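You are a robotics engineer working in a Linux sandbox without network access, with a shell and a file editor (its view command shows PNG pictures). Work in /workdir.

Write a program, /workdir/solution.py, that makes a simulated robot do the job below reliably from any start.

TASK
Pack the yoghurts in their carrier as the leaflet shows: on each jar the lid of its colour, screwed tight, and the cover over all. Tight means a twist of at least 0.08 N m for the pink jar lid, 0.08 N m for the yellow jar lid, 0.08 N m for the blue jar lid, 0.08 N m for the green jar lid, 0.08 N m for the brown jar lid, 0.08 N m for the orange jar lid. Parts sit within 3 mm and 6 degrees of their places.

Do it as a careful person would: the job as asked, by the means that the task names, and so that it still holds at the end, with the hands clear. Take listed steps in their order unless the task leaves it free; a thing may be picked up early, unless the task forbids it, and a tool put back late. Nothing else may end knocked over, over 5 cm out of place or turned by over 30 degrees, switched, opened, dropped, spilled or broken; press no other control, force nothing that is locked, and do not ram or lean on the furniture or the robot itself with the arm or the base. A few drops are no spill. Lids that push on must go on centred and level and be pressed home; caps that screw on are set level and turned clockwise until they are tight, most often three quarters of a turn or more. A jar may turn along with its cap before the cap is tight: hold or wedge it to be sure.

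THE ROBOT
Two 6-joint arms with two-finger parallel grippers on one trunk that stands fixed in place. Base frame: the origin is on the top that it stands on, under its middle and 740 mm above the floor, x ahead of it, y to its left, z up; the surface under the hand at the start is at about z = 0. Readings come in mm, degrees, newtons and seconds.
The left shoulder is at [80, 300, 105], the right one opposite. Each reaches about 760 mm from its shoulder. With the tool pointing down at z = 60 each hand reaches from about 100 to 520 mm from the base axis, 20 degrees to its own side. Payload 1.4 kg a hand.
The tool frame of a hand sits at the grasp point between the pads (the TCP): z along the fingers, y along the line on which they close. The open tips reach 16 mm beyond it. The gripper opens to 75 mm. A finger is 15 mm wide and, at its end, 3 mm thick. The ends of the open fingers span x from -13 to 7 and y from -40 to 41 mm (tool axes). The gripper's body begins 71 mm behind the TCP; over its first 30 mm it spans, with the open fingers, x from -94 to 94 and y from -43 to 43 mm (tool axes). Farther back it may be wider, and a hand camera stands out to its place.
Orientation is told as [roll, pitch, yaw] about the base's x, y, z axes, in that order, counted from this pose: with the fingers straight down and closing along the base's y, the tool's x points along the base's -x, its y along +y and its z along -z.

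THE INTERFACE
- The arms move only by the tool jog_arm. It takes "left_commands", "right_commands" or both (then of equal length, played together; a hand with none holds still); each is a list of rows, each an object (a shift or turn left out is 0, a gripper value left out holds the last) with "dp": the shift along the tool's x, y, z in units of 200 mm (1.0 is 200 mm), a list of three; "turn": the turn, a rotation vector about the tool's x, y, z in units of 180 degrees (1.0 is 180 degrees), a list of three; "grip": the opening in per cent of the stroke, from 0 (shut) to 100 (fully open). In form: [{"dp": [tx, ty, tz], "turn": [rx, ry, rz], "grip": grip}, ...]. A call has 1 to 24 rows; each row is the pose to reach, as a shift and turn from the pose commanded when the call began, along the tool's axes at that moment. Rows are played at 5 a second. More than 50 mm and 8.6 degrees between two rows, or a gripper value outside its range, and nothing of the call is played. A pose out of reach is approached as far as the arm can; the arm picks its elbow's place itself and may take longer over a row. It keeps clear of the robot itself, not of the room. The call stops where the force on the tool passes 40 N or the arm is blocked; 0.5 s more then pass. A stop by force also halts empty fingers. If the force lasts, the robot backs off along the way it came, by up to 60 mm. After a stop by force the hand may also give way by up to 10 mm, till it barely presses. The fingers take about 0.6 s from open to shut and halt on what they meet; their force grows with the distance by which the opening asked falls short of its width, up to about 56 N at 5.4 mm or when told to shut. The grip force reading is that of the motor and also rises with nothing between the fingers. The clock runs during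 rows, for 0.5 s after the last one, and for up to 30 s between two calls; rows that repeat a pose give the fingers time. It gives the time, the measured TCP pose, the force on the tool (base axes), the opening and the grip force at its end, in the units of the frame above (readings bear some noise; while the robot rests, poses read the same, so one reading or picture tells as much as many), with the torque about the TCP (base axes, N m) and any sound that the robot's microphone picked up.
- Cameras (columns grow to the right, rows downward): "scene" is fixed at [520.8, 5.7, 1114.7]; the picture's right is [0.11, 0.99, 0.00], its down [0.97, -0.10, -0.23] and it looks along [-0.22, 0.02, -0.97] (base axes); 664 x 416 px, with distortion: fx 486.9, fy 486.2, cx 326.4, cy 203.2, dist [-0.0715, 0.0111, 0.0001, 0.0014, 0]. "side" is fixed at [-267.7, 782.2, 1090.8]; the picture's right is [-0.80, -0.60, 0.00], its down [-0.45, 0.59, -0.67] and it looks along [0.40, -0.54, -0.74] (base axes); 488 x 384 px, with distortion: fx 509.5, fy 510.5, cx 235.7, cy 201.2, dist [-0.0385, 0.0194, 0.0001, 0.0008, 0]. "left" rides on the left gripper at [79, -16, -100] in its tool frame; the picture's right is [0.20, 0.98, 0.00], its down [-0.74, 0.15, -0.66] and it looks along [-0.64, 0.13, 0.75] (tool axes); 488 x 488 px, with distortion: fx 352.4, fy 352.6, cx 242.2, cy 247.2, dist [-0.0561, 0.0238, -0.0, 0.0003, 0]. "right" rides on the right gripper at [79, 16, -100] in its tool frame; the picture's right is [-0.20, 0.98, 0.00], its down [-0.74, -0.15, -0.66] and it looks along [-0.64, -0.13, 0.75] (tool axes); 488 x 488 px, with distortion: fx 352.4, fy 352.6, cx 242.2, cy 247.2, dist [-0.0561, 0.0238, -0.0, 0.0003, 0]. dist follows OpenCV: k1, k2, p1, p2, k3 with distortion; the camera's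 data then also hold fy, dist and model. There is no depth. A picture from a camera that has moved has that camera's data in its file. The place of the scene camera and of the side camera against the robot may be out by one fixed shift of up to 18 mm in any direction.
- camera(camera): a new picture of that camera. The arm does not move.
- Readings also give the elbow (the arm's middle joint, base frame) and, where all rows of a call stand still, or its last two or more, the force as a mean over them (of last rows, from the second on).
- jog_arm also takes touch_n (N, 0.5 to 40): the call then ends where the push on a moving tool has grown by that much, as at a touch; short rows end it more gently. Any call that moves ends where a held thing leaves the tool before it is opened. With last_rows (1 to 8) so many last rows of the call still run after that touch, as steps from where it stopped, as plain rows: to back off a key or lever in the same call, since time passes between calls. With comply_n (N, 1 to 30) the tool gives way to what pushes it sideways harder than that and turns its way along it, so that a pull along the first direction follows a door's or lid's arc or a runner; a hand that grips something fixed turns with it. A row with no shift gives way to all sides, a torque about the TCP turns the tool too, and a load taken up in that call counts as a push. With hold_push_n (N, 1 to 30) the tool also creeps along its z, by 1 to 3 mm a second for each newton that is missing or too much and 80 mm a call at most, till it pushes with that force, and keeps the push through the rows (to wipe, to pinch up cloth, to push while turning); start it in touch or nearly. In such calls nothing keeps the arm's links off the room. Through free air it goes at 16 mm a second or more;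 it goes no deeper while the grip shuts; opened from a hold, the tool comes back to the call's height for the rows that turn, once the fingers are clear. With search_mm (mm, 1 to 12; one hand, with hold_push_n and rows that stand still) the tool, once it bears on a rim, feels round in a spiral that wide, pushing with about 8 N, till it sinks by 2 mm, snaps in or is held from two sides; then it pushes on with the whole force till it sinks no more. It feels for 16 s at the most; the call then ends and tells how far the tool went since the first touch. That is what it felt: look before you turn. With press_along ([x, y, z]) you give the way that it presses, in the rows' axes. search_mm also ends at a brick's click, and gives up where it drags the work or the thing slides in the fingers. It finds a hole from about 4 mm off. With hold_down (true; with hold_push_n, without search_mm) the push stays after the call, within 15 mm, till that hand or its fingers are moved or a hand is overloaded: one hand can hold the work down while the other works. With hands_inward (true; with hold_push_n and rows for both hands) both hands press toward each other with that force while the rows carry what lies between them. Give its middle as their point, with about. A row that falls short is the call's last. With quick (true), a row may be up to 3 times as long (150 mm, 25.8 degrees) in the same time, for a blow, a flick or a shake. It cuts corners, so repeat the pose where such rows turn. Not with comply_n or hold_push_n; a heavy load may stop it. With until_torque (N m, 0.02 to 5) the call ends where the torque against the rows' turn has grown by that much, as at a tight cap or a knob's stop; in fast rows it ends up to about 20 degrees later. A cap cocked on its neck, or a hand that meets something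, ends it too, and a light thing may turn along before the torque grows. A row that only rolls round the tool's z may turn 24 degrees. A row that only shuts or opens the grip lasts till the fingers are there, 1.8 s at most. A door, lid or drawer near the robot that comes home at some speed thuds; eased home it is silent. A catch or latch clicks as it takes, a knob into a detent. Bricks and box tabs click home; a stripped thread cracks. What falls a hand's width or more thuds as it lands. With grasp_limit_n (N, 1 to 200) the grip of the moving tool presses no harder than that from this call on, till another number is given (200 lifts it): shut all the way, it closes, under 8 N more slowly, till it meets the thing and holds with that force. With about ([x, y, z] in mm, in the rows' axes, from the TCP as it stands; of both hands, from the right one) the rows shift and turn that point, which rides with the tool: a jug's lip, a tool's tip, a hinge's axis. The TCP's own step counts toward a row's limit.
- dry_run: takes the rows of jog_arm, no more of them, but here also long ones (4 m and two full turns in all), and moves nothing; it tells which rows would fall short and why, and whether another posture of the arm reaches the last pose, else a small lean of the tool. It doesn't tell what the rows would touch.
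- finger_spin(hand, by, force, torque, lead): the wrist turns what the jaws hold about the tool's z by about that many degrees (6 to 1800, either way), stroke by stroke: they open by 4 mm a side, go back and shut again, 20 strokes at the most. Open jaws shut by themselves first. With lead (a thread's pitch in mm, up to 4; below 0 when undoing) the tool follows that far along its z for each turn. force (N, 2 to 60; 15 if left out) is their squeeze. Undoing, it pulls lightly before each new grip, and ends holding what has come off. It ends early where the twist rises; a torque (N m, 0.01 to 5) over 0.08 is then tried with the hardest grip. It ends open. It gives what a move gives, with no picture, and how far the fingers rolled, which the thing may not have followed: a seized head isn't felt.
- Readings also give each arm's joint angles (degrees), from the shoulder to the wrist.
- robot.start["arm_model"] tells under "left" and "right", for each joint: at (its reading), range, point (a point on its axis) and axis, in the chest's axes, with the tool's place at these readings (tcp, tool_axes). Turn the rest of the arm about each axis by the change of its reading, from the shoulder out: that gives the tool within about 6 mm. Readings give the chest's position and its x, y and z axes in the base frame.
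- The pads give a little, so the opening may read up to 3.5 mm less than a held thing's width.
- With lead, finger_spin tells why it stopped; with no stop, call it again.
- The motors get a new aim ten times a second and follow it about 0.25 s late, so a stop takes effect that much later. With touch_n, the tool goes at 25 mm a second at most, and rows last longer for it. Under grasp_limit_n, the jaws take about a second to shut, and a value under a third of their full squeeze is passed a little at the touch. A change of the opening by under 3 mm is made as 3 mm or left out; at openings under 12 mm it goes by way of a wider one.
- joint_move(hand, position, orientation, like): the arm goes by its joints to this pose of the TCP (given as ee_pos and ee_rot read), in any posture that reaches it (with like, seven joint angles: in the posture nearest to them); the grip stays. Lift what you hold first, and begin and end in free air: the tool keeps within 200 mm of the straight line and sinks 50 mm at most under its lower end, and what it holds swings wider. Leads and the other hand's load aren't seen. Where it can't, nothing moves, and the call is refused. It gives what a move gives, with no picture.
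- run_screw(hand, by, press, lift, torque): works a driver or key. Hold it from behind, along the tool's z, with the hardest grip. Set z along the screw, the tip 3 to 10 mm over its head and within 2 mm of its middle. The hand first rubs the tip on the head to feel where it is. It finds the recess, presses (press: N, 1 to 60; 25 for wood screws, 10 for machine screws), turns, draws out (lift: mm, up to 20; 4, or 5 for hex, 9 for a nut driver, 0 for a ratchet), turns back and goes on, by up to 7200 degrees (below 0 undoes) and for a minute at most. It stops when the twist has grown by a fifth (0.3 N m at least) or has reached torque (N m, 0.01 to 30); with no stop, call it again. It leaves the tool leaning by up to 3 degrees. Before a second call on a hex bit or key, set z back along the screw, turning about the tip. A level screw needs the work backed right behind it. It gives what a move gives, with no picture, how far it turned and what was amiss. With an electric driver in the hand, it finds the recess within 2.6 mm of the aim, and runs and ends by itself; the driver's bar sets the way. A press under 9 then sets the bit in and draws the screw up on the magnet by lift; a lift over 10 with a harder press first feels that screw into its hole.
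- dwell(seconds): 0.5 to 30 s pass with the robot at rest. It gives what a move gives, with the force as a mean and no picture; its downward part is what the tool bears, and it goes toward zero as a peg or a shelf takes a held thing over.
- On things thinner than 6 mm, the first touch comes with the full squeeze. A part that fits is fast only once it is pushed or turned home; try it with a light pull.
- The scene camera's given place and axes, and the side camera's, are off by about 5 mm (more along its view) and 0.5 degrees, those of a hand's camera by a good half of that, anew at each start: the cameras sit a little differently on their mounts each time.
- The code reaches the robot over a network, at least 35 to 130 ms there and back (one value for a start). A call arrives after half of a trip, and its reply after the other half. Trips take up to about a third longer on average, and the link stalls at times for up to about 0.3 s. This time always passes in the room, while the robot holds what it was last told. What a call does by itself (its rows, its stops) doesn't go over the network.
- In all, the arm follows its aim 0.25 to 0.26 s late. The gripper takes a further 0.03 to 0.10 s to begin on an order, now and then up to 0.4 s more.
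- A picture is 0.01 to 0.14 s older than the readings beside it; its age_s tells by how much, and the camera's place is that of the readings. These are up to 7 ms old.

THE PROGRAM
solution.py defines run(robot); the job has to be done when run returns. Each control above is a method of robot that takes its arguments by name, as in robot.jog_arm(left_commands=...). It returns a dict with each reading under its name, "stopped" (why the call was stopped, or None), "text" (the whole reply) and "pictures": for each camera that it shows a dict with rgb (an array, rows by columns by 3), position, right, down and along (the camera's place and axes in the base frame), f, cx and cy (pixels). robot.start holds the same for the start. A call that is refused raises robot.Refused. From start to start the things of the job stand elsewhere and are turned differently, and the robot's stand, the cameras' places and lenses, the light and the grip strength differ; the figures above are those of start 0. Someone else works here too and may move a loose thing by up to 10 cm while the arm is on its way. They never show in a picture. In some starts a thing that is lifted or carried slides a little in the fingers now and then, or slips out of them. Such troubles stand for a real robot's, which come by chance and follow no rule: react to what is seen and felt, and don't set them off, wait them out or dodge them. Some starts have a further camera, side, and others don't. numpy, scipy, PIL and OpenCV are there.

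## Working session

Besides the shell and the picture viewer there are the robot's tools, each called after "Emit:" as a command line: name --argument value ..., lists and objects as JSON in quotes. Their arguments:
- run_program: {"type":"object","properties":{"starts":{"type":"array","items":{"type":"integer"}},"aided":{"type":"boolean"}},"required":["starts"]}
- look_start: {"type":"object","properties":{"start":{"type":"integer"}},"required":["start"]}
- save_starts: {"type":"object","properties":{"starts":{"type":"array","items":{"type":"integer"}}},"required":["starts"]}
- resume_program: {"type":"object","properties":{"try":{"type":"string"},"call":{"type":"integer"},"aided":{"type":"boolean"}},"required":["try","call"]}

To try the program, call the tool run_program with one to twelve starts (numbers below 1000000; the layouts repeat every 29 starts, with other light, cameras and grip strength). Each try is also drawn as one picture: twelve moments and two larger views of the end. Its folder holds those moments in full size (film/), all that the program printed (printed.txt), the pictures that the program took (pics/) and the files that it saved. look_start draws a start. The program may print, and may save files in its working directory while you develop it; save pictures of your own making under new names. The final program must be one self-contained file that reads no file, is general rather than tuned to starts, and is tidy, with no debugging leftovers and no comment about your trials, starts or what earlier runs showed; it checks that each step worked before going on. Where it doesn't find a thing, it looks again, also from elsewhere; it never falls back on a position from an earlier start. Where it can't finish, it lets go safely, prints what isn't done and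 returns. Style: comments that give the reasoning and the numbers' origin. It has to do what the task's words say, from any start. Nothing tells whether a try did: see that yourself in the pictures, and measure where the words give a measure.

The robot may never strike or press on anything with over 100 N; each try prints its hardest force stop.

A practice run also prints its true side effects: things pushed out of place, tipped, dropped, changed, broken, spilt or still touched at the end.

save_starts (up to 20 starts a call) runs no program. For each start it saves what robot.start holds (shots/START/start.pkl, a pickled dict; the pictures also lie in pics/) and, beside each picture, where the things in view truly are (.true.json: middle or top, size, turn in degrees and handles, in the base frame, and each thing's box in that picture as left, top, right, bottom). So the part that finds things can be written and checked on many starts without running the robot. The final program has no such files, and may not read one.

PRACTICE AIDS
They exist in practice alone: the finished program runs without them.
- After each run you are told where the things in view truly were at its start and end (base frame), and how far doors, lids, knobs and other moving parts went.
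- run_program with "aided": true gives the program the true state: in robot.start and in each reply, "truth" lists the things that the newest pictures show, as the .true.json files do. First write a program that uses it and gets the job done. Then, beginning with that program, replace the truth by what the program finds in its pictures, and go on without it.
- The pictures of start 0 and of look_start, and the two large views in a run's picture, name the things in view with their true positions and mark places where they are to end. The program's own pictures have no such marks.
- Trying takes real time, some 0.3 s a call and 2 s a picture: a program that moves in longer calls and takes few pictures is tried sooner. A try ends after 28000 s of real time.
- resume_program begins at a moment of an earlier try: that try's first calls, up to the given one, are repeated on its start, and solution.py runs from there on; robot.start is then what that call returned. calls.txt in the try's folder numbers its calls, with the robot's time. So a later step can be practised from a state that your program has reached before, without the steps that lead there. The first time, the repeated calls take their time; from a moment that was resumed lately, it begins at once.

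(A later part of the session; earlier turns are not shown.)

View /workdir/runs/041_start492/film.png

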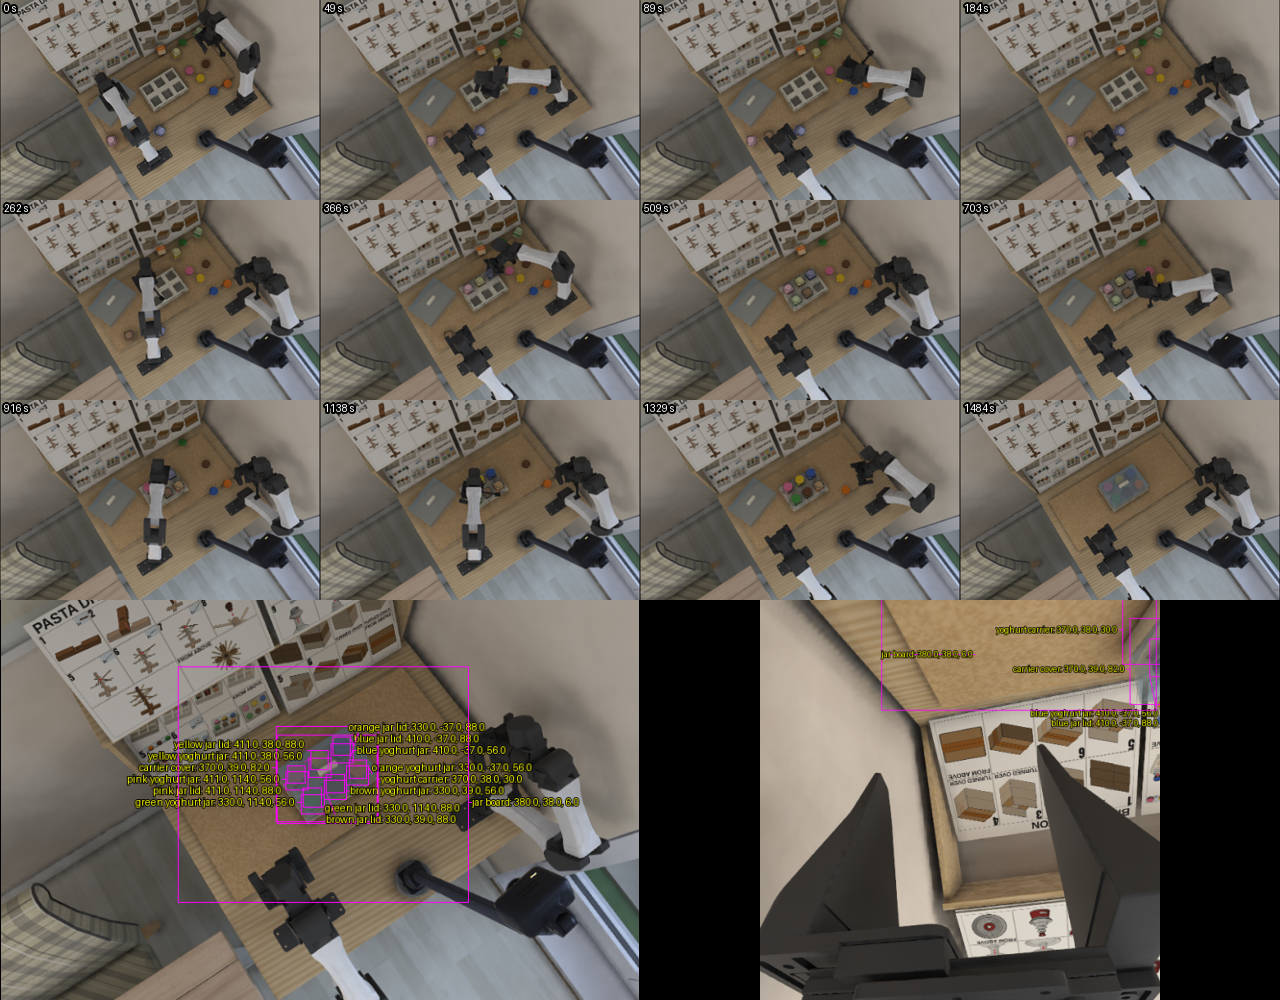

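```bash
cd /workdir && for s in 485 486 491 492; do echo == $s; grep -n "joint_move" runs/041_start$s/calls.txt | tr '\n' ';'; echo; done; ls runs/041_start491/film; cat src/60_plan.py
```

```text
== 485
3:3 2.1 s joint_move;6:6 4.1 s joint_move;330:330 606.3 s joint_move;434:434 819.5 s joint_move;504:504 964.0 s joint_move;557:557 1070.7 s joint_move;751:751 1268.1 s joint_move;
== 486
3:3 2.1 s joint_move;6:6 4.1 s joint_move;379:379 711.8 s joint_move;393:393 731.2 s joint_move;468:468 864.7 s joint_move;472:472 871.8 s joint_move;541:541 1000.6 s joint_move;672:672 1252.2 s joint_move;716:716 1344.4 s joint_move;
== 491
3:3 2.1 s joint_move;6:6 4.3 s joint_move;227:227 431.3 s joint_move;354:354 671.6 s joint_move;411:411 791.4 s joint_move;479:479 923.8 s joint_move;535:535 1041.1 s joint_move;578:578 1132.9 s joint_move;627:627 1233.8 s joint_move;
== 492
3:3 2.2 s joint_move;6:6 4.4 s joint_move;409:409 833.9 s joint_move;454:454 928.7 s joint_move;511:511 1042.2 s joint_move;582:582 1183.8 s joint_move;632:632 1291.4 s joint_move;698:698 1417.2 s joint_move;
00_0s.png
01_44s.png
02_93s.png
03_120s.png
04_220s.png
05_309s.png
06_430s.png
07_594s.png
08_829s.png
09_972s.png
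10_1138s.png
11_1292s.png


# ---------------------------------------------------------------- choosing grasps and regrasps

STANDOFF = 55.                                  # a hand comes and goes along its fingers, from and to this far back
LID_TIGHT, LID_LOOSE = 32.5, 37.                # the height of a lid's middle over its jar's, as measured
JAR_SEAT = POCKET_FLOOR + JAR_HALF[2]
REGRASP = 2.                                    # what setting a thing down and taking it anew costs
MAKESHIFT = REGRASP + 2.                        # and so with a grasp that is askew or shallow


def by_the_tips(pitch, depth):
    """Tool poses, pitched about the closing line, that have the origin between the pads and the tips' lowest
    corner so far below it."""
    angle = np.radians(pitch)
    return turn(1, pitch) @ pose(DOWN) @ shift(-1.5, 0, (depth - 5.5 * abs(np.sin(angle))) / np.cos(angle) - 16)


class Grasps:
    """The ways to hold a kind of thing: tool poses in its frame, each of which may be turned by its period."""

    def __init__(self, poses, costs, opening, force):
        self.poses, self.costs, self.opening, self.force = poses, costs, opening, force


def jar_grasps():
    """By two flat sides, at any pitch. High up the fingers clear the carrier; near the middle the weight twists
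    least. The camera should see the band from the side."""
    pitch, height = combinations(np.arange(-135, 136, 15), (16, 4))
    poses = shift(z=height) @ turn(1, pitch) @ pose(DOWN)
    sideways = abs(unit(carry(poses, np.array([[79., 0, -100]]))[:, 0] - BAND_Z * UP)[:, 0])
    costs = 1.5 * crowding(sideways, .55) + np.sin(np.radians(pitch)) ** 2 * (.6 + height / 50)
    return Grasps(poses, costs, 68., 45.)


def lid_grasps():
    pitch = np.arange(-60, 41, 10)
    return Grasps(by_the_tips(pitch, 5.5), (pitch / 45) ** 2, 66., 15.)


def cover_grasps():
    """Across the bar or along it, pitched no more than leaves the camera and the fingers over the cover's top."""
    pitch, yaw = combinations(np.arange(-42, 31, 6), (0, 90))
    return Grasps(COVER_BAR.at @ turn(2, yaw) @ by_the_tips(pitch, 7.5), (pitch / 45) ** 2 + yaw / 200, 75., 30.)


def makeshift_jar_grasps():
    """Askew to its sides, over its corners, anywhere along it or by the tips only: the pads' friction holds it."""
    roll, skew, pitch, height, back = combinations(np.arange(-30, 46, 15), np.arange(-24, 25, 12),
                                                   np.arange(-150, 151, 15), (16, 4, -10, -22), (0, 9))
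    poses = shift(z=height) @ turn(2, roll) @ turn(0, skew) @ turn(1, pitch) @ pose(DOWN) @ shift(z=-back)
    play = gaps(place_balls(poses, hand_balls(1, FULL_OPENING)), SHAPES['jar']).min(1)
    costs = (2 * crowding(play, 12) + (skew / 24) ** 2 + .5 * abs(np.sin(np.radians(2 * roll))) +
             (height / 30) ** 2 + back / 12)
    return Grasps(poses[play > 4], costs[play > 4], FULL_OPENING, 30.)


def makeshift_lid_grasps():
    """In finer steps, and askew by less than the 18 degrees of its diagonal, over which it would flip."""
    yaw, skew, pitch = combinations((0, 7.5), np.arange(-12, 13, 6), np.arange(-70, 71, 5))
    poses = turn(2, yaw) @ turn(0, skew) @ by_the_tips(pitch, 5.5)
    return Grasps(poses, (pitch / 50) ** 2 + (skew / 12) ** 2, 66., 15.)


GRASPS = {'jar': jar_grasps(), 'lid': lid_grasps(), 'cover': cover_grasps()}
MAKESHIFTS = {'jar': makeshift_jar_grasps(), 'lid': makeshift_lid_grasps(), 'cover': GRASPS['cover']}


def opening_for(thing, grip):
    return (GRASPS if thing.askew(grip) < 5 else MAKESHIFTS)[thing.kind].opening


def seat_of(thing):
    """Where a thing belongs, in the carrier's frame."""
    if thing.kind == 'cover':
        return shift(z=LEDGE + COVER_HALF[2])
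    return shift(*POCKETS[thing.colour], JAR_SEAT + (LID_TIGHT if thing.kind == 'lid' else 0))


def variants(thing, places, grasps):
    """Tool poses by place, grasp and turn of the thing."""
    turns = turn(2, np.arange(0, 360, PERIODS[thing.kind]))
    return places[:, None, None] @ (turns @ grasps[:, None])


# How high over its seat each kind is lined up: a centimetre over the carrier, the jar's mouth or the lids.
HOVER = {'jar': 41., 'lid': 22., 'cover': 68.}
BACKING_OUT = (0, 0), (0, 25), (0, STANDOFF)


def way_costs(room, arm, thing, tools, stations, opening):
    """How awkward each tool pose is, with the stations (so far up and back) on the way to it; inf if it won't do."""
    flat = tools.reshape(-1, 4, 4)
    costs, alive = np.zeros(len(flat)), np.flatnonzero(flat[:, 2, 2] < -.45)
    for up, back in stations:
        q = arm.solve(shift(z=up) @ flat[alive] @ shift(z=-back))
        gap = room.clearance(arm, q, opening, ignore=[thing], grasping=True)
        costs[alive] = np.maximum(costs[alive], 3 * crowding(gap, 14) + 1.5 * crowding(arm.slack(q), 9))
        alive = alive[gap > 1.5]
    result = np.full(len(flat), np.inf)
    result[alive] = costs[alive]
    return result.reshape(tools.shape[:-2])


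def stroke_steps(costs):
    """For each turn of a lid's grasp, by how many further steps it can be turned clockwise."""
    ahead = np.array([np.roll(costs, k, -1) < 2 for k in range(1, 13)])
    return np.cumprod(ahead, 0).sum(0)


def seat_costs(room, arm, thing, seat, grasps):
    """Costs by grasp and turn of packing a thing. A stretched arm has little reach left for corrections. A camera
    within 28 degrees of a jar's axis can't tell how it sits in the fingers. A lid must be turned by a sixth at least
    before it is let go, and fingers that slant a lot hold too little of it."""
    tools = variants(thing, seat[None], grasps)[0]
    hover = HOVER[thing.kind]
    costs = way_costs(room, arm, thing, tools, (*BACKING_OUT, (hover / 2, 0), (hover + 4, 0)),
                      62. if thing.kind == 'jar' else GRASPS[thing.kind].opening)
    costs += 3 * crowding(np.nan_to_num(arm.solve(shift(z=hover) @ tools)[..., 2] - STRAIGHTEST), 22)
    if thing.kind == 'jar':
        costs += 3 * (angle_between(carry(grasps, told_eye(arm.side)[None, :3, 3]), UP) < 28)
    if thing.kind == 'lid':
        steps = stroke_steps(way_costs(room, arm, thing, tools, BACKING_OUT, GRASPS['lid'].opening))
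        costs += np.where(steps >= 4, 2 * crowding(steps, 10), np.inf)
        costs += 3 * (np.maximum(180 - tilt(tools) - 38, 0) / 12) ** 2
    return costs


def free_places(room, thing):
    """Poses in which the thing could rest on the board or the table, at a number of well spread spots."""
    spots = np.array(combinations(np.arange(165., 520, 12.5), np.arange(-380., 381, 12.5), [0.])).T
    spots = spots[np.all([norm((spots - arm.base)[:, :2]) > 190 for arm in room.arms], 0)]
    spots[:, 2], to_rim = room.floor_under(spots)
    others = room.fixtures() + [prism for other in room.things if other is not thing and other.at is not None
                                for prism in other.prisms()]
    radius = {'jar': 46, 'lid': 26, 'cover': 75}[thing.kind]
    space = np.min([prism.distance(spots + 8 * UP) for prism in others], 0) - radius
    good = (space > 15) & (to_rim > radius) & ((spots[:, 2] > 0) | (thing.kind != 'cover'))
    spots, worth, chosen = spots[good], np.minimum(space[good], 70), []
    while len(chosen) < 22 and worth.max(initial=0) > 0:
        chosen.append(spots[np.argmax(worth)])
        worth[norm(spots - chosen[-1]) < 55] = 0
    if thing.kind == 'jar':
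        rests = np.r_[shift(z=JAR_HALF[2]) @ turn(2, np.arange(0, 90, 18)),
                      shift(z=JAR_HALF[0]) @ turn(2, np.arange(0, 360, 24)) @ turn(1, 90),
                      shift(z=JAR_HALF[2]) @ turn(2, [0, 45]) @ turn(1, 180)]
    else:
        rests = shift(z=[LID_HALF]) if thing.kind == 'lid' else shift(z=COVER_HALF[2]) @ turn(2, np.arange(0, 180, 15))
    places = (pose(p=np.reshape(chosen, (-1, 1, 3))) @ rests).reshape(-1, 4, 4)
    return places[gaps(place_balls(places, BALLS[thing.kind]), others).min(1, initial=AMPLE) > 12]


class Plan:
    """The cheapest way for a thing to its seat, by up to two stops on the table. A jar that lies or leans has to be
    stood up in steps, and what one arm can take only the other may be able to pack.

    Without a seat, the thing only has to get away from a place. After a setback, chance shuffles the costs."""

    def __init__(self, room, thing, seat, setbacks=0, away_from=(0, 0, 1000)):
        self.room, self.thing, self.seat, self.away_from = room, thing, seat, away_from
        self.grasps = GRASPS[thing.kind]
        self.random, self.doubt = np.random.default_rng(setbacks), min(.6 * setbacks, 3)
        self.places = self.values = self.by_stop = None
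        self.direct = np.full((len(room.arms), len(self.grasps.poses)), np.inf)
        if seat is not None:
            self.direct = np.array([seat_costs(room, arm, thing, seat, self.grasps.poses).min(-1) for arm in room.arms])

    def costs(self, arm, places, grasps, opening):
        return way_costs(self.room, arm, self.thing, variants(self.thing, places, grasps), BACKING_OUT, opening)

    def shuffled(self, costs):
        return costs + self.doubt * self.random.random(costs.shape)

    def weigh_stops(self):
        """What remains to be paid after each possible stop, and for each arm and grasp by way of the best one."""
        if self.places is None:
            self.places = free_places(self.room, self.thing)
            costs = np.array([self.costs(arm, self.places, self.grasps.poses, self.grasps.opening).min(-1)
                              for arm in self.room.arms])
            onward = self.direct
            for _ in range(2):
                if self.seat is None:
                    onward = 8 * crowding(norm(self.places[:, :3, 3] - self.away_from), 300)[:, None]
                    self.values = (costs + onward).min((0, 2))
                else:
                    self.values = (costs + (onward + self.grasps.costs)[:, None]).min((0, 2)) + REGRASP
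                self.values += 2 * REGRASP * (tilt(self.places) > 135)      # on its head only for want of a choice
                self.by_stop = (costs + self.values[:, None]).min(1, initial=np.inf)
                onward = np.minimum(self.direct, self.by_stop)

    def stop_costs(self, arm, grip):
        """Costs by stop and turn for a thing in this grip. A stop that leads nowhere still beats none."""
        self.weigh_stops()
        costs = self.costs(arm, self.places, inv(grip)[None], opening_for(self.thing, grip))[:, 0]
        return costs + np.minimum(self.values, 50)[:, None]

    def costs_here(self, grasps):
        """Costs by arm, grasp and turn of taking the thing where it lies. What is like a failed try costs more."""
        arms, tools = self.room.arms, variants(self.thing, self.thing.at[None], grasps.poses)[0]
        costs = np.array([way_costs(self.room, arm, self.thing, tools, BACKING_OUT, grasps.opening) for arm in arms])
        for arm, tool in self.thing.tried:
            unlike = ((tools - tool)[..., :3, :] / [.6, .6, .6, 30]) ** 2
            costs[arms.index(arm)] += 1.5 * np.exp(-unlike.sum((-1, -2)))
        return costs + grasps.costs[:, None]

    def cheapest(self, costs, grasps):
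        """The few cheapest choices: cost, arm and grasp."""
        costs = self.shuffled(costs)
        order = np.unravel_index(np.argsort(costs, None)[:min(np.isfinite(costs).sum(), 15)], costs.shape)
        period = PERIODS[self.thing.kind]
        return [(costs[k, grasp, turned], self.room.arms[k], turn(2, period * turned) @ grasps.poses[grasp])
                for k, grasp, turned in zip(*order)]

    def pick(self):
        """The arm and its grasp, or None."""
        here = self.costs_here(self.grasps)
        total = here + self.direct[..., None]
        if total.min() > here.min() + REGRASP + .5:
            self.weigh_stops()
            total = here + np.minimum(self.direct, self.by_stop)[..., None]
        choices = self.cheapest(total, self.grasps)
        if total.min() + self.doubt > MAKESHIFT + 1:
            makeshifts = MAKESHIFTS[self.thing.kind]
            choices += [(cost + MAKESHIFT - REGRASP + self.best_stop(arm, inv(grasp))[0], arm, grasp)
                        for cost, arm, grasp in self.cheapest(self.costs_here(makeshifts), makeshifts)]
        for cost, arm, grasp in sorted(choices, key=lambda choice: choice[0]):
            if np.isfinite(cost) and (norm(self.thing.at[:2, 3] - arm.base[:2]) > 260 or arm.would_go(
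                    self.thing.at @ grasp @ shift(z=[-STANDOFF, -25, 3]), opening_for(self.thing, inv(grasp)))):
                return arm, grasp
        return None

    def best_stop(self, arm, grip):
        """The cost and the pose of the best stop for a thing in this grip. If it is so askew, or has swung so far in
        the fingers, that it can't be set down flat anywhere, it is set on an edge, from which it settles."""
        square = self.thing.squared(grip)
        swung = pose(p=square[:3, 3]) @ turn(1, [12, -12, 24, -24]) @ pose(square[:3, :3])
        for flat in grip, square, *swung:
            costs, off = self.shuffled(self.stop_costs(arm, flat)), norm(untwist(inv(flat) @ grip)[3:])
            if np.isfinite(costs).any() and off < 31:
                stop, turned = np.unravel_index(np.argmin(costs), costs.shape)
                at = self.places[stop] @ turn(2, PERIODS[self.thing.kind] * turned) @ inv(flat) @ grip
                edge = SHAPES[self.thing.kind][0].half[0] * np.sin(np.radians(off))
                return costs.min() + off / 4, shift(z=edge) @ at
        return np.inf, None

    def place(self, arm, may_pack=True):
        """Whether the held thing goes to its seat, and the pose that it is to get, which is None if there is none."""
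        cost, at = np.inf, None
        if may_pack and self.seat is not None:
            costs = self.shuffled(seat_costs(self.room, arm, self.thing, self.seat, inv(arm.grip)[None])[0])
            cost, at = costs.min(), self.seat @ turn(2, PERIODS[self.thing.kind] * np.argmin(costs))
        if cost > REGRASP + .5 + self.doubt:
            stop_cost, stop = self.best_stop(arm, arm.grip)
            if stop_cost <= cost:
                return False, stop
        return True, at
```

```bash
cd /workdir && cat src/70_look.py; sed -n 135,314p src/20_room.py
```

```text
# ---------------------------------------------------------------- moving about and looking

class Observer:
    """Moves the arms through free air and keeps the room up to date with what their cameras see."""

    def __init__(self, robot):
        self.link, self.room = Link(robot), Room()
        self.arms = self.room.arms = [Arm(self.link, 'left'), Arm(self.link, 'right')]
        self.carrier, self.cover = Thing('carrier'), Thing('cover')
        self.jars = {colour: Thing('jar', colour) for colour in POCKETS}
        self.lids = {colour: Thing('lid', colour) for colour in POCKETS}
        self.room.things = [self.carrier, self.cover, *self.jars.values(), *self.lids.values()]
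        self.lens = {}                          # for each arm a view that stands for any taken with open fingers
        self.sightings, self.watched_from = [], []

    def free_arms(self):
        return [arm for arm in self.arms if not arm.held]

    def shoot(self, arm):
        picture = self.link.call('camera', camera=arm.name)['pictures'][arm.name]
        others = [prism for other in self.arms if other is not arm for prism in other.prisms(other.q)]
        view = View(arm, picture, arm.trunk(arm.q) + others)
        self.notice(view)
        return view

    def travel(self, arm, q, opening=None):
        """Takes an arm to these joint angles, after the other one has made way."""
        for other in self.arms:
            if other is not arm:
                self.park(other)
        self.move(arm, q, opening)

    def move(self, arm, q, opening=None):
        if np.isnan(q).any():
            raise Trouble(f'a pose is out of the {arm.name} arm\'s reach')
        path = route(self.room, arm, arm.clamp(q), max(arm.width, opening or 0))
        if path is None:
            raise Trouble(f'the {arm.name} arm has no free way')
        arm.follow(path[1:], 30. if arm.held else 40., opening)
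        arm.find_aim()

    def park(self, arm):
        if not arm.parked and not arm.has_cover:
            self.move(arm, PARKED)

    def viewpoints(self, arm, targets, distances):
        """Joint angles from which the arm can safely look at one of the targets, with a cost for each."""
        q = arm.solve(np.concatenate([sweet_poses(arm, target, distances) for target in targets]))
        q = q[arm.slack(q) > 1]
        q = q[altitude(arm, q) > SAFE_HEIGHT]
        gap = self.room.clearance(arm, q, FULL_OPENING)
        return q[gap > 14], (crowding(gap, AMPLE) + .3 * crowding(arm.slack(q), 8))[gap > 14]

    def in_sight(self, arm, q, points, ignore=()):
        """For each row of joint angles and each point: whether it would show, and the way from it to the camera."""
        lens = self.lens[arm]
        tool, shoulder, elbow = skeleton(arm.base, q)[:3]
        camera = tool @ lens.eye
        roomy = lens.cached('roomy', lambda: cv2.erode(lens.free, np.ones((21, 21))))
        shows = sample(roomy, lens.pixels(carry(inv(camera), points))) > .5
        way = camera[:, None, :3, 3] - points
        row, point = np.nonzero(shows)
        steps = np.minimum([20, 40, 65, 95, 130, 170, 220, 280], norm(way[row, point])[:, None])
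        probes = points[point, None] + unit(way[row, point])[:, None] * steps[..., None]
        offset, upper = probes - shoulder[row, None], unit(elbow - shoulder)[row, None]
        along = np.clip((offset * upper).sum(-1, keepdims=True), 0, UPPER_ARM)
        balls = np.concatenate([probes, np.zeros(probes.shape[:-1] + (1,))], -1)
        clear = gaps(balls, self.room.obstacles(arm, ignore) + arm.pedestal()) > 6
        shows[row, point] = (clear & (norm(offset - along * upper) > 55)).all(1)
        return shows, way

    def look_from(self, arm, q, cost):
        """A view from the cheapest of these joint angles that the arm can get to."""
        for k in np.argsort(cost)[:4]:
            try:
                self.travel(arm, q[k], FULL_OPENING)
            except Trouble as trouble:
                print(trouble)
                continue
            return self.shoot(arm)
        return None

    def wake(self):
        """The hands start just over the things, so they first rise."""
        for arm in self.arms:
            self.lens[arm] = self.shoot(arm)
            arm.follow([arm.q + [0, -14, 0, 0, 0, 0]], opening=FULL_OPENING)
            arm.find_aim()

    def note_carrier(self, view, search=True):
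        at = see_carrier(view, self.carrier.at, search=search) if view else None
        if at is not None:
            self.sightings.append((view, inv(view.at) @ at))
            self.carrier.at = at
        return at is not None

    def recalibrate(self, views=()):
        self.carrier.at = calibrate(self.arms, self.sightings)
        for arm in self.arms:
            arm.landmark = self.carrier.at
        for view in (*self.lens.values(), *views):
            view.update()

    def find_carrier(self, arm):
        for x, y in (360, 30), (470, 60), (340, -130), (340, 190), (240, 20), (480, -150), (480, 220):
            q, cost = self.viewpoints(arm, [(x, y, 48)], (320, 380))
            slant = angle_between(arm.forward(q)[:, :3, 3] - (x, y, 48), UP)
            if self.note_carrier(self.look_from(arm, q, cost + (slant / 25) ** 2 + (norm(q - arm.q) / 150) ** 2)):
                return True
        return False

    def calibrate_on_carrier(self):
        """Views of the carrier with the wrist turned every way tell the joints' offsets from the camera's."""
        views = []
        for arm in self.arms:
            if self.carrier.at is None and not self.find_carrier(arm):
                continue
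            for lean, roll, distance, slant in ((0, 0, 300, 36), (0, 85, 230, 24), (35, 30, 220, 45),
                                                (0, 0, 220, 60), (-35, -30, 220, 45), (0, -85, 230, 24)):
                top = carry(self.carrier.at, CARRIER_TOP * UP[None])
                q, cost = self.viewpoints(arm, top, (200, 230, 260, 300, 360))
                way = (arm.forward(q) @ told_eye(arm.side))[:, :3, 3] - top
                cost += (((q[:, 4] - lean) / 14) ** 2 + ((q[:, 5] - roll) / 30) ** 2 +
                         ((norm(way) - distance) / 60) ** 2 + ((angle_between(way, UP) - slant) / 20) ** 2)
                views.append(self.look_from(arm, q, cost))
                if not self.note_carrier(views[-1]):
                    self.find_carrier(arm)
        if len(self.sightings) < 4:
            raise Trouble('the carrier was not found')
        views = [view for view in views if view]
        self.recalibrate(views)
        return views

    def sweep(self, cells, looks=1.6, earlier=()):
        """Takes a few views in which each of the cells shows about so many times, and yields them one by one."""
        def worth(arm, q):
            shows, way = self.in_sight(arm, q, cells)
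            slant = np.interp(angle_between(way, UP), (10, 28, 48, 68), (.4, 1, 1, 0))      # bands show from the side
            return shows * np.minimum(1, 340 / norm(way)) ** 2 * slant

        need = np.full(len(cells), looks)
        for view in earlier:
            need -= .5 * worth(view.arm, (view.q_read + view.arm.offsets)[None])[0]
        random, pool = np.random.default_rng(len(self.sightings) + int(self.link.readings['time'])), []
        for arm in self.free_arms():
            own = cells[norm((cells - arm.base)[:, :2]) < 620]
            if len(own):
                targets = own[random.permutation(len(own))[:40]]
                q, cost = self.viewpoints(arm, targets, (220, 290, 350, 410))
                picked = random.permutation(len(q))[:900]
                pool += zip([arm] * len(picked), q[picked], 1 / (1 + .3 * cost[picked]), worth(arm, q[picked]))
        chosen = []
        while pool and len(chosen) < 20:
            need = np.maximum(need, 0)
            gains = [share * (np.minimum(seen, need) * need).sum() for _, _, share, seen in pool]
            if max(gains) < min(2.5, .1 * len(cells)):
                break
            chosen.append(pool.pop(int(np.argmax(gains))))
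            need -= chosen[-1][3]
        for arm in sorted(self.arms, key=lambda a: -abs(a.q - PARKED).max()):
            todo = [q for owner, q, _, _ in chosen if owner is arm]
            while todo:
                q = todo.pop(int(np.argmin([norm(q - arm.q) for q in todo])))
                view = self.look_from(arm, q[None], [0])
                if view:
                    yield view

    def table_cells(self):
        x, y = combinations(np.arange(90, 601, 42.5), np.arange(-420, 461, 40))
        return np.c_[x, y, np.full(len(x), 25.)]
        """Marks it for a fresh look and try. If two such looks found it where it was, it is just hard to see."""
        if self.doubts < 2:
            self.doubted, self.doubts, self.tried = True, self.doubts + 1, []

    def prisms(self, at=None, less=0.):
        at = self.at if at is None else at
        return [Prism(at @ part.at, part.half - less, max(part.radius - less, 0)) for part in SHAPES[self.kind]]

    def alike(self, at, before):
        """Of the poses in which the thing looks as at the first, the one turned most like the second."""
        angle = heading(inv(at) @ before)
        return at @ turn(2, angle if self.kind == 'lid' else angle - wrap(angle, PERIODS[self.kind]))

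    def side_held(self, grip):
        """The normal of the side that is most like the closing line; grip is the thing's pose in the tool frame."""
        normal = unit(grip[1, :3] * (1, 1, 0))
        return normal if self.kind == 'lid' else np.sign(normal) * (np.arange(3) == np.argmax(abs(normal)))

    def askew(self, grip):
        return angle_between(self.side_held(grip), grip[1, :3])

    def squared(self, grip):
        """The nearest pose in the hand in which the pads lie flat on the thing's sides."""
        axis = unit(np.cross(self.side_held(grip), grip[1, :3]))
        return shift(y=-grip[1, 3]) @ grip @ twist(np.r_[0, 0, 0, self.askew(grip) * axis])


class Room:
    """What the arms must keep clear of."""

    def __init__(self):
        self.things, self.arms = [], []
        self.board = None
        self.right_edge = -430.                 # until they are seen, these are taken to be rather near
        self.leaflets = [shift(540, y) for y in (-230, 230)]

    def floors(self):
        if self.board is None:
            return [block((-500, -900, -300), (1200, 900, 2 * BOARD_HALF[2]))]
        return [block((-500, -900, -300), (1200, 900, 0)), Prism(self.board, BOARD_HALF)]

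    def floor_under(self, places):
        """The floor's height under each place, and how far it is from there to the board's rim."""
        inside = (BOARD_HALF[:2] - abs(carry(inv(self.board), places)[:, :2])).min(1)
        return 2 * BOARD_HALF[2] * (inside > 0), abs(inside)

    def fixtures(self):
        """The leaflets that lean back by 30 degrees, the wall on the right, the shelf over the leaflets with its two
        side panels, and on the left a higher table with a fruit bowl and a chair, as measured in pictures. Behind
        the table, where the elbow swings out and no hand camera looks, the wall gets a wider berth."""
        leaflets = [Prism(foot @ turn(1, 30) @ shift(100, 0, 150), (100, 260, 250)) for foot in self.leaflets]
        front = min(foot[0, 3] for foot in self.leaflets)
        wall, left = self.right_edge - WALL_GAP, self.right_edge + TABLE_WIDTH
        return leaflets + [block((-900, -1200, -400), (1200, wall, 1500)),
                           block((-900, -1200, -400), (-150, wall + 36, 1500)),
                           block((front - 10, -900, 370), (1200, 900, 900)),
                           block((front + 10, -900, 0), (1200, wall + 46, 400)),
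                           block((front + 10, left - 35, 0), (1200, 900, 400)),
                           block((-900, left + 5, 0), (200, 1500, 50)),
                           block((-900, left + 115, 0), (60, 1500, 1500)),
                           block((60, left + 255, 0), (1200, 1500, 1500))]

    def on_table(self, places):
        """Which places lie over the table and far enough from the wall and the leaflets to be a thing's middle."""
        free = gaps(np.c_[places, places[:, 2] / 5], self.fixtures()) > 6
        return free & (places[:, 0] > -60) & (places[:, 1] < 520)

    def obstacles(self, arm, ignore=(), now=False):
        """The camera mast on the base's axis, the things, and the other arm as it is now or when it has made way.
        The robot refuses to bring its hands close to each other, so an idle hand gets a wide berth."""
        prisms = [Prism(shift(0, 0, 30), (50, 50, 30), 50), block((-300, -35, 0), (35, 35, 1500))]
        prisms += [p for thing in self.things if thing.at is not None and thing not in ignore for p in thing.prisms()]
        for other in self.arms:
            for q in [] if other is arm else [other.q] if now else other.idle_postures():
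                prisms += other.prisms(q, 0 if other.has_cover else 20)
                prisms += other.load_prisms(q) if other.held not in ignore else []
        return prisms

    def hazard(self, places):
        """How bad each place is for losing a load: it could bounce off a loose thing, or roll off the open edge."""
        risk = crowding(self.right_edge + TABLE_WIDTH - places[..., 1], 260)
        for thing in self.things:
            if thing.at is not None and thing.seat is None and thing.kind in ('jar', 'lid'):
                risk += crowding(norm(places[..., :2] - thing.at[:2, 3]), 120 if thing.kind == 'jar' else 70)
        return risk

    def clearance(self, arm, q, opening, load=None, ignore=(), grasping=False, now=False):
        """The narrowest gap round the arm and its load at each row of joint angles; negative if out of range.

        When grasping, the tips have to come close to the floor, and may even brush it."""
        q = np.asarray(q, float)
        flat = q.reshape(-1, 6)
        result = np.full(len(flat), -AMPLE)
        hand = hand_balls(arm.side, opening)
        balls = hand if load is None else np.r_[hand, load]
        obstacles, allowed = self.fixtures() + self.obstacles(arm, ignore, now), np.flatnonzero(arm.slack(flat) > 0)
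        for part in np.array_split(allowed, 1 + len(allowed) // 4000) if len(allowed) else ():
            tool, shoulder, elbow = skeleton(arm.base, flat[part])[:3]
            placed = place_balls(tool, balls)
            floor = gaps(placed, self.floors())
            if grasping:
                floor[:, TIPS] = 2.5 * (floor[:, TIPS] + 3.2)
            upper = unit(elbow - shoulder)[:, None]
            offset = placed[..., :3] - shoulder[:, None]
            along = np.clip((offset * upper).sum(-1, keepdims=True), 0, UPPER_ARM)
            own = norm(offset - along * upper) - placed[..., 3] - np.interp(along[..., 0], (0, 60), (52, 42))
            gap = np.minimum(np.minimum(floor, own), gaps(placed, obstacles + arm.pedestal())).min(1)
            result[part] = np.minimum(gap, gaps(link_balls(arm.base, flat[part]), obstacles + self.floors()).min(1))
        return result.reshape(q.shape[:-1])


def crowding(gap, wanted):
    """A cost that grows as a gap gets narrower than wanted."""
    return np.maximum(1 - gap / wanted, 0) ** 2


SAFE_HEIGHT = 104.                              # just over whatever may stand on the board unseen


def altitude(arm, q, load=None):
    """The height of the lowest part of the hand and its load."""
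    balls = hand_balls(arm.side, FULL_OPENING)
    balls = balls if load is None else np.r_[balls, load]
    return (arm.forward(q)[..., 2, :] @ np.c_[balls[:, :3], np.ones(len(balls))].T - balls[:, 3]).min(-1)


def raised(q, degrees):
    """Leaning the upper arm back lifts the hand and tips it outward."""
    return q + np.outer(degrees, [0, -1, 0, .5, 0, 0])


# Changes of the joint angles that take the hand aside, out and up, and that tip it.
DETOURS = np.array([[10, 0, 0, 0, 0, 0], [0, 7, -9, 2, 0, 0], [0, -2, -2, 3, 0, 0], [0, 0, 0, 4, 0, 0]])


def route(room, arm, goal, opening):
    """Corners of a path in joint space from where the arm is to the goal, or None.

    The arm sags and swings by up to a centimetre, so the path keeps that far from everything, except near an end
    that is itself closer."""
    start, load = arm.clamp(arm.q), arm.load()
    ends = room.clearance(arm, np.array([start, goal]), opening, load, now=True)

    def costs(paths):
        lengths = norm(np.diff(paths, axis=1) * [8, 7, 6, 4, 3, 2])          # about the mm that each degree sweeps
        steps = np.linspace(0, 1, int(np.clip(lengths.max() / 22, 4, 36)))
        q = (paths[:, :-1, None] + steps[:, None] * np.diff(paths, axis=1)[:, :, None]).reshape(len(paths), -1, 6)
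        gone = ((np.cumsum(lengths, 1) - lengths)[..., None] + steps * lengths[..., None]).reshape(len(paths), -1)
        total = lengths.sum(1)
        needed = np.minimum(12, np.minimum(ends[0] - 3 + .1 * gone, ends[1] - 3 + .1 * (total[:, None] - gone)))
        gap = room.clearance(arm, q, opening, load, now=True)
        over = altitude(arm, q, load) - SAFE_HEIGHT - 10
        risk = 3 * crowding(gap, 25) + np.clip(-over / 8, 0, 5)
        if arm.held:                            # a load goes no higher than it has to, and over free ground
            risk += np.maximum(over, 0) / 40 + 6 * room.hazard((arm.forward(q) @ arm.grip)[..., :3, 3])
        cost = total + (risk * np.repeat(lengths, len(steps), 1)).sum(1) / len(steps)
        return np.where((gap >= needed).all(1), cost, np.inf)

    def cheapest(corners):
        paths = np.concatenate([np.tile(start, (len(corners), 1, 1)), arm.clamp(corners),
                                np.tile(goal, (len(corners), 1, 1))], 1)
        cost = costs(paths)
        return paths[np.argmin(cost)] if np.isfinite(cost.min()) else None

    first, second = combinations([0, 5, 10, 17, 26], [0, 5, 10, 17, 26])
    corners = np.stack([raised(start, first), raised(goal, second)], 1)
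    random = np.random.default_rng(int(10 * arm.link.readings['time']))
    for spread in 0, 1, 1, 1, 2, 2, 2, 3, 3, 3:
        if spread:                              # round the mast, the base has to turn before or after the rest
            mix = random.uniform(0, [1, .5, .5, .5, .5, .5], (60, 2, 6)) ** 2
            corners = np.stack([start, goal]) + mix * np.stack([goal - start, start - goal])
            corners += spread * random.normal([0, -6, -7, 5, 0, 0], [5, 6, 10, 8, 8, 12], (60, 2, 6))
        path = cheapest(corners)
        if path is not None:
            break
    for spread in (1, 1, .5, .5) if path is not None and arm.held and abs(goal - start).max() > 15 else ():
        changes = random.normal(0, spread, (50, 2, 4)) @ DETOURS
        better = cheapest(path[1:3] + np.r_[np.zeros((1, 2, 6)), changes])
        path = path if better is None else better
    return path
```

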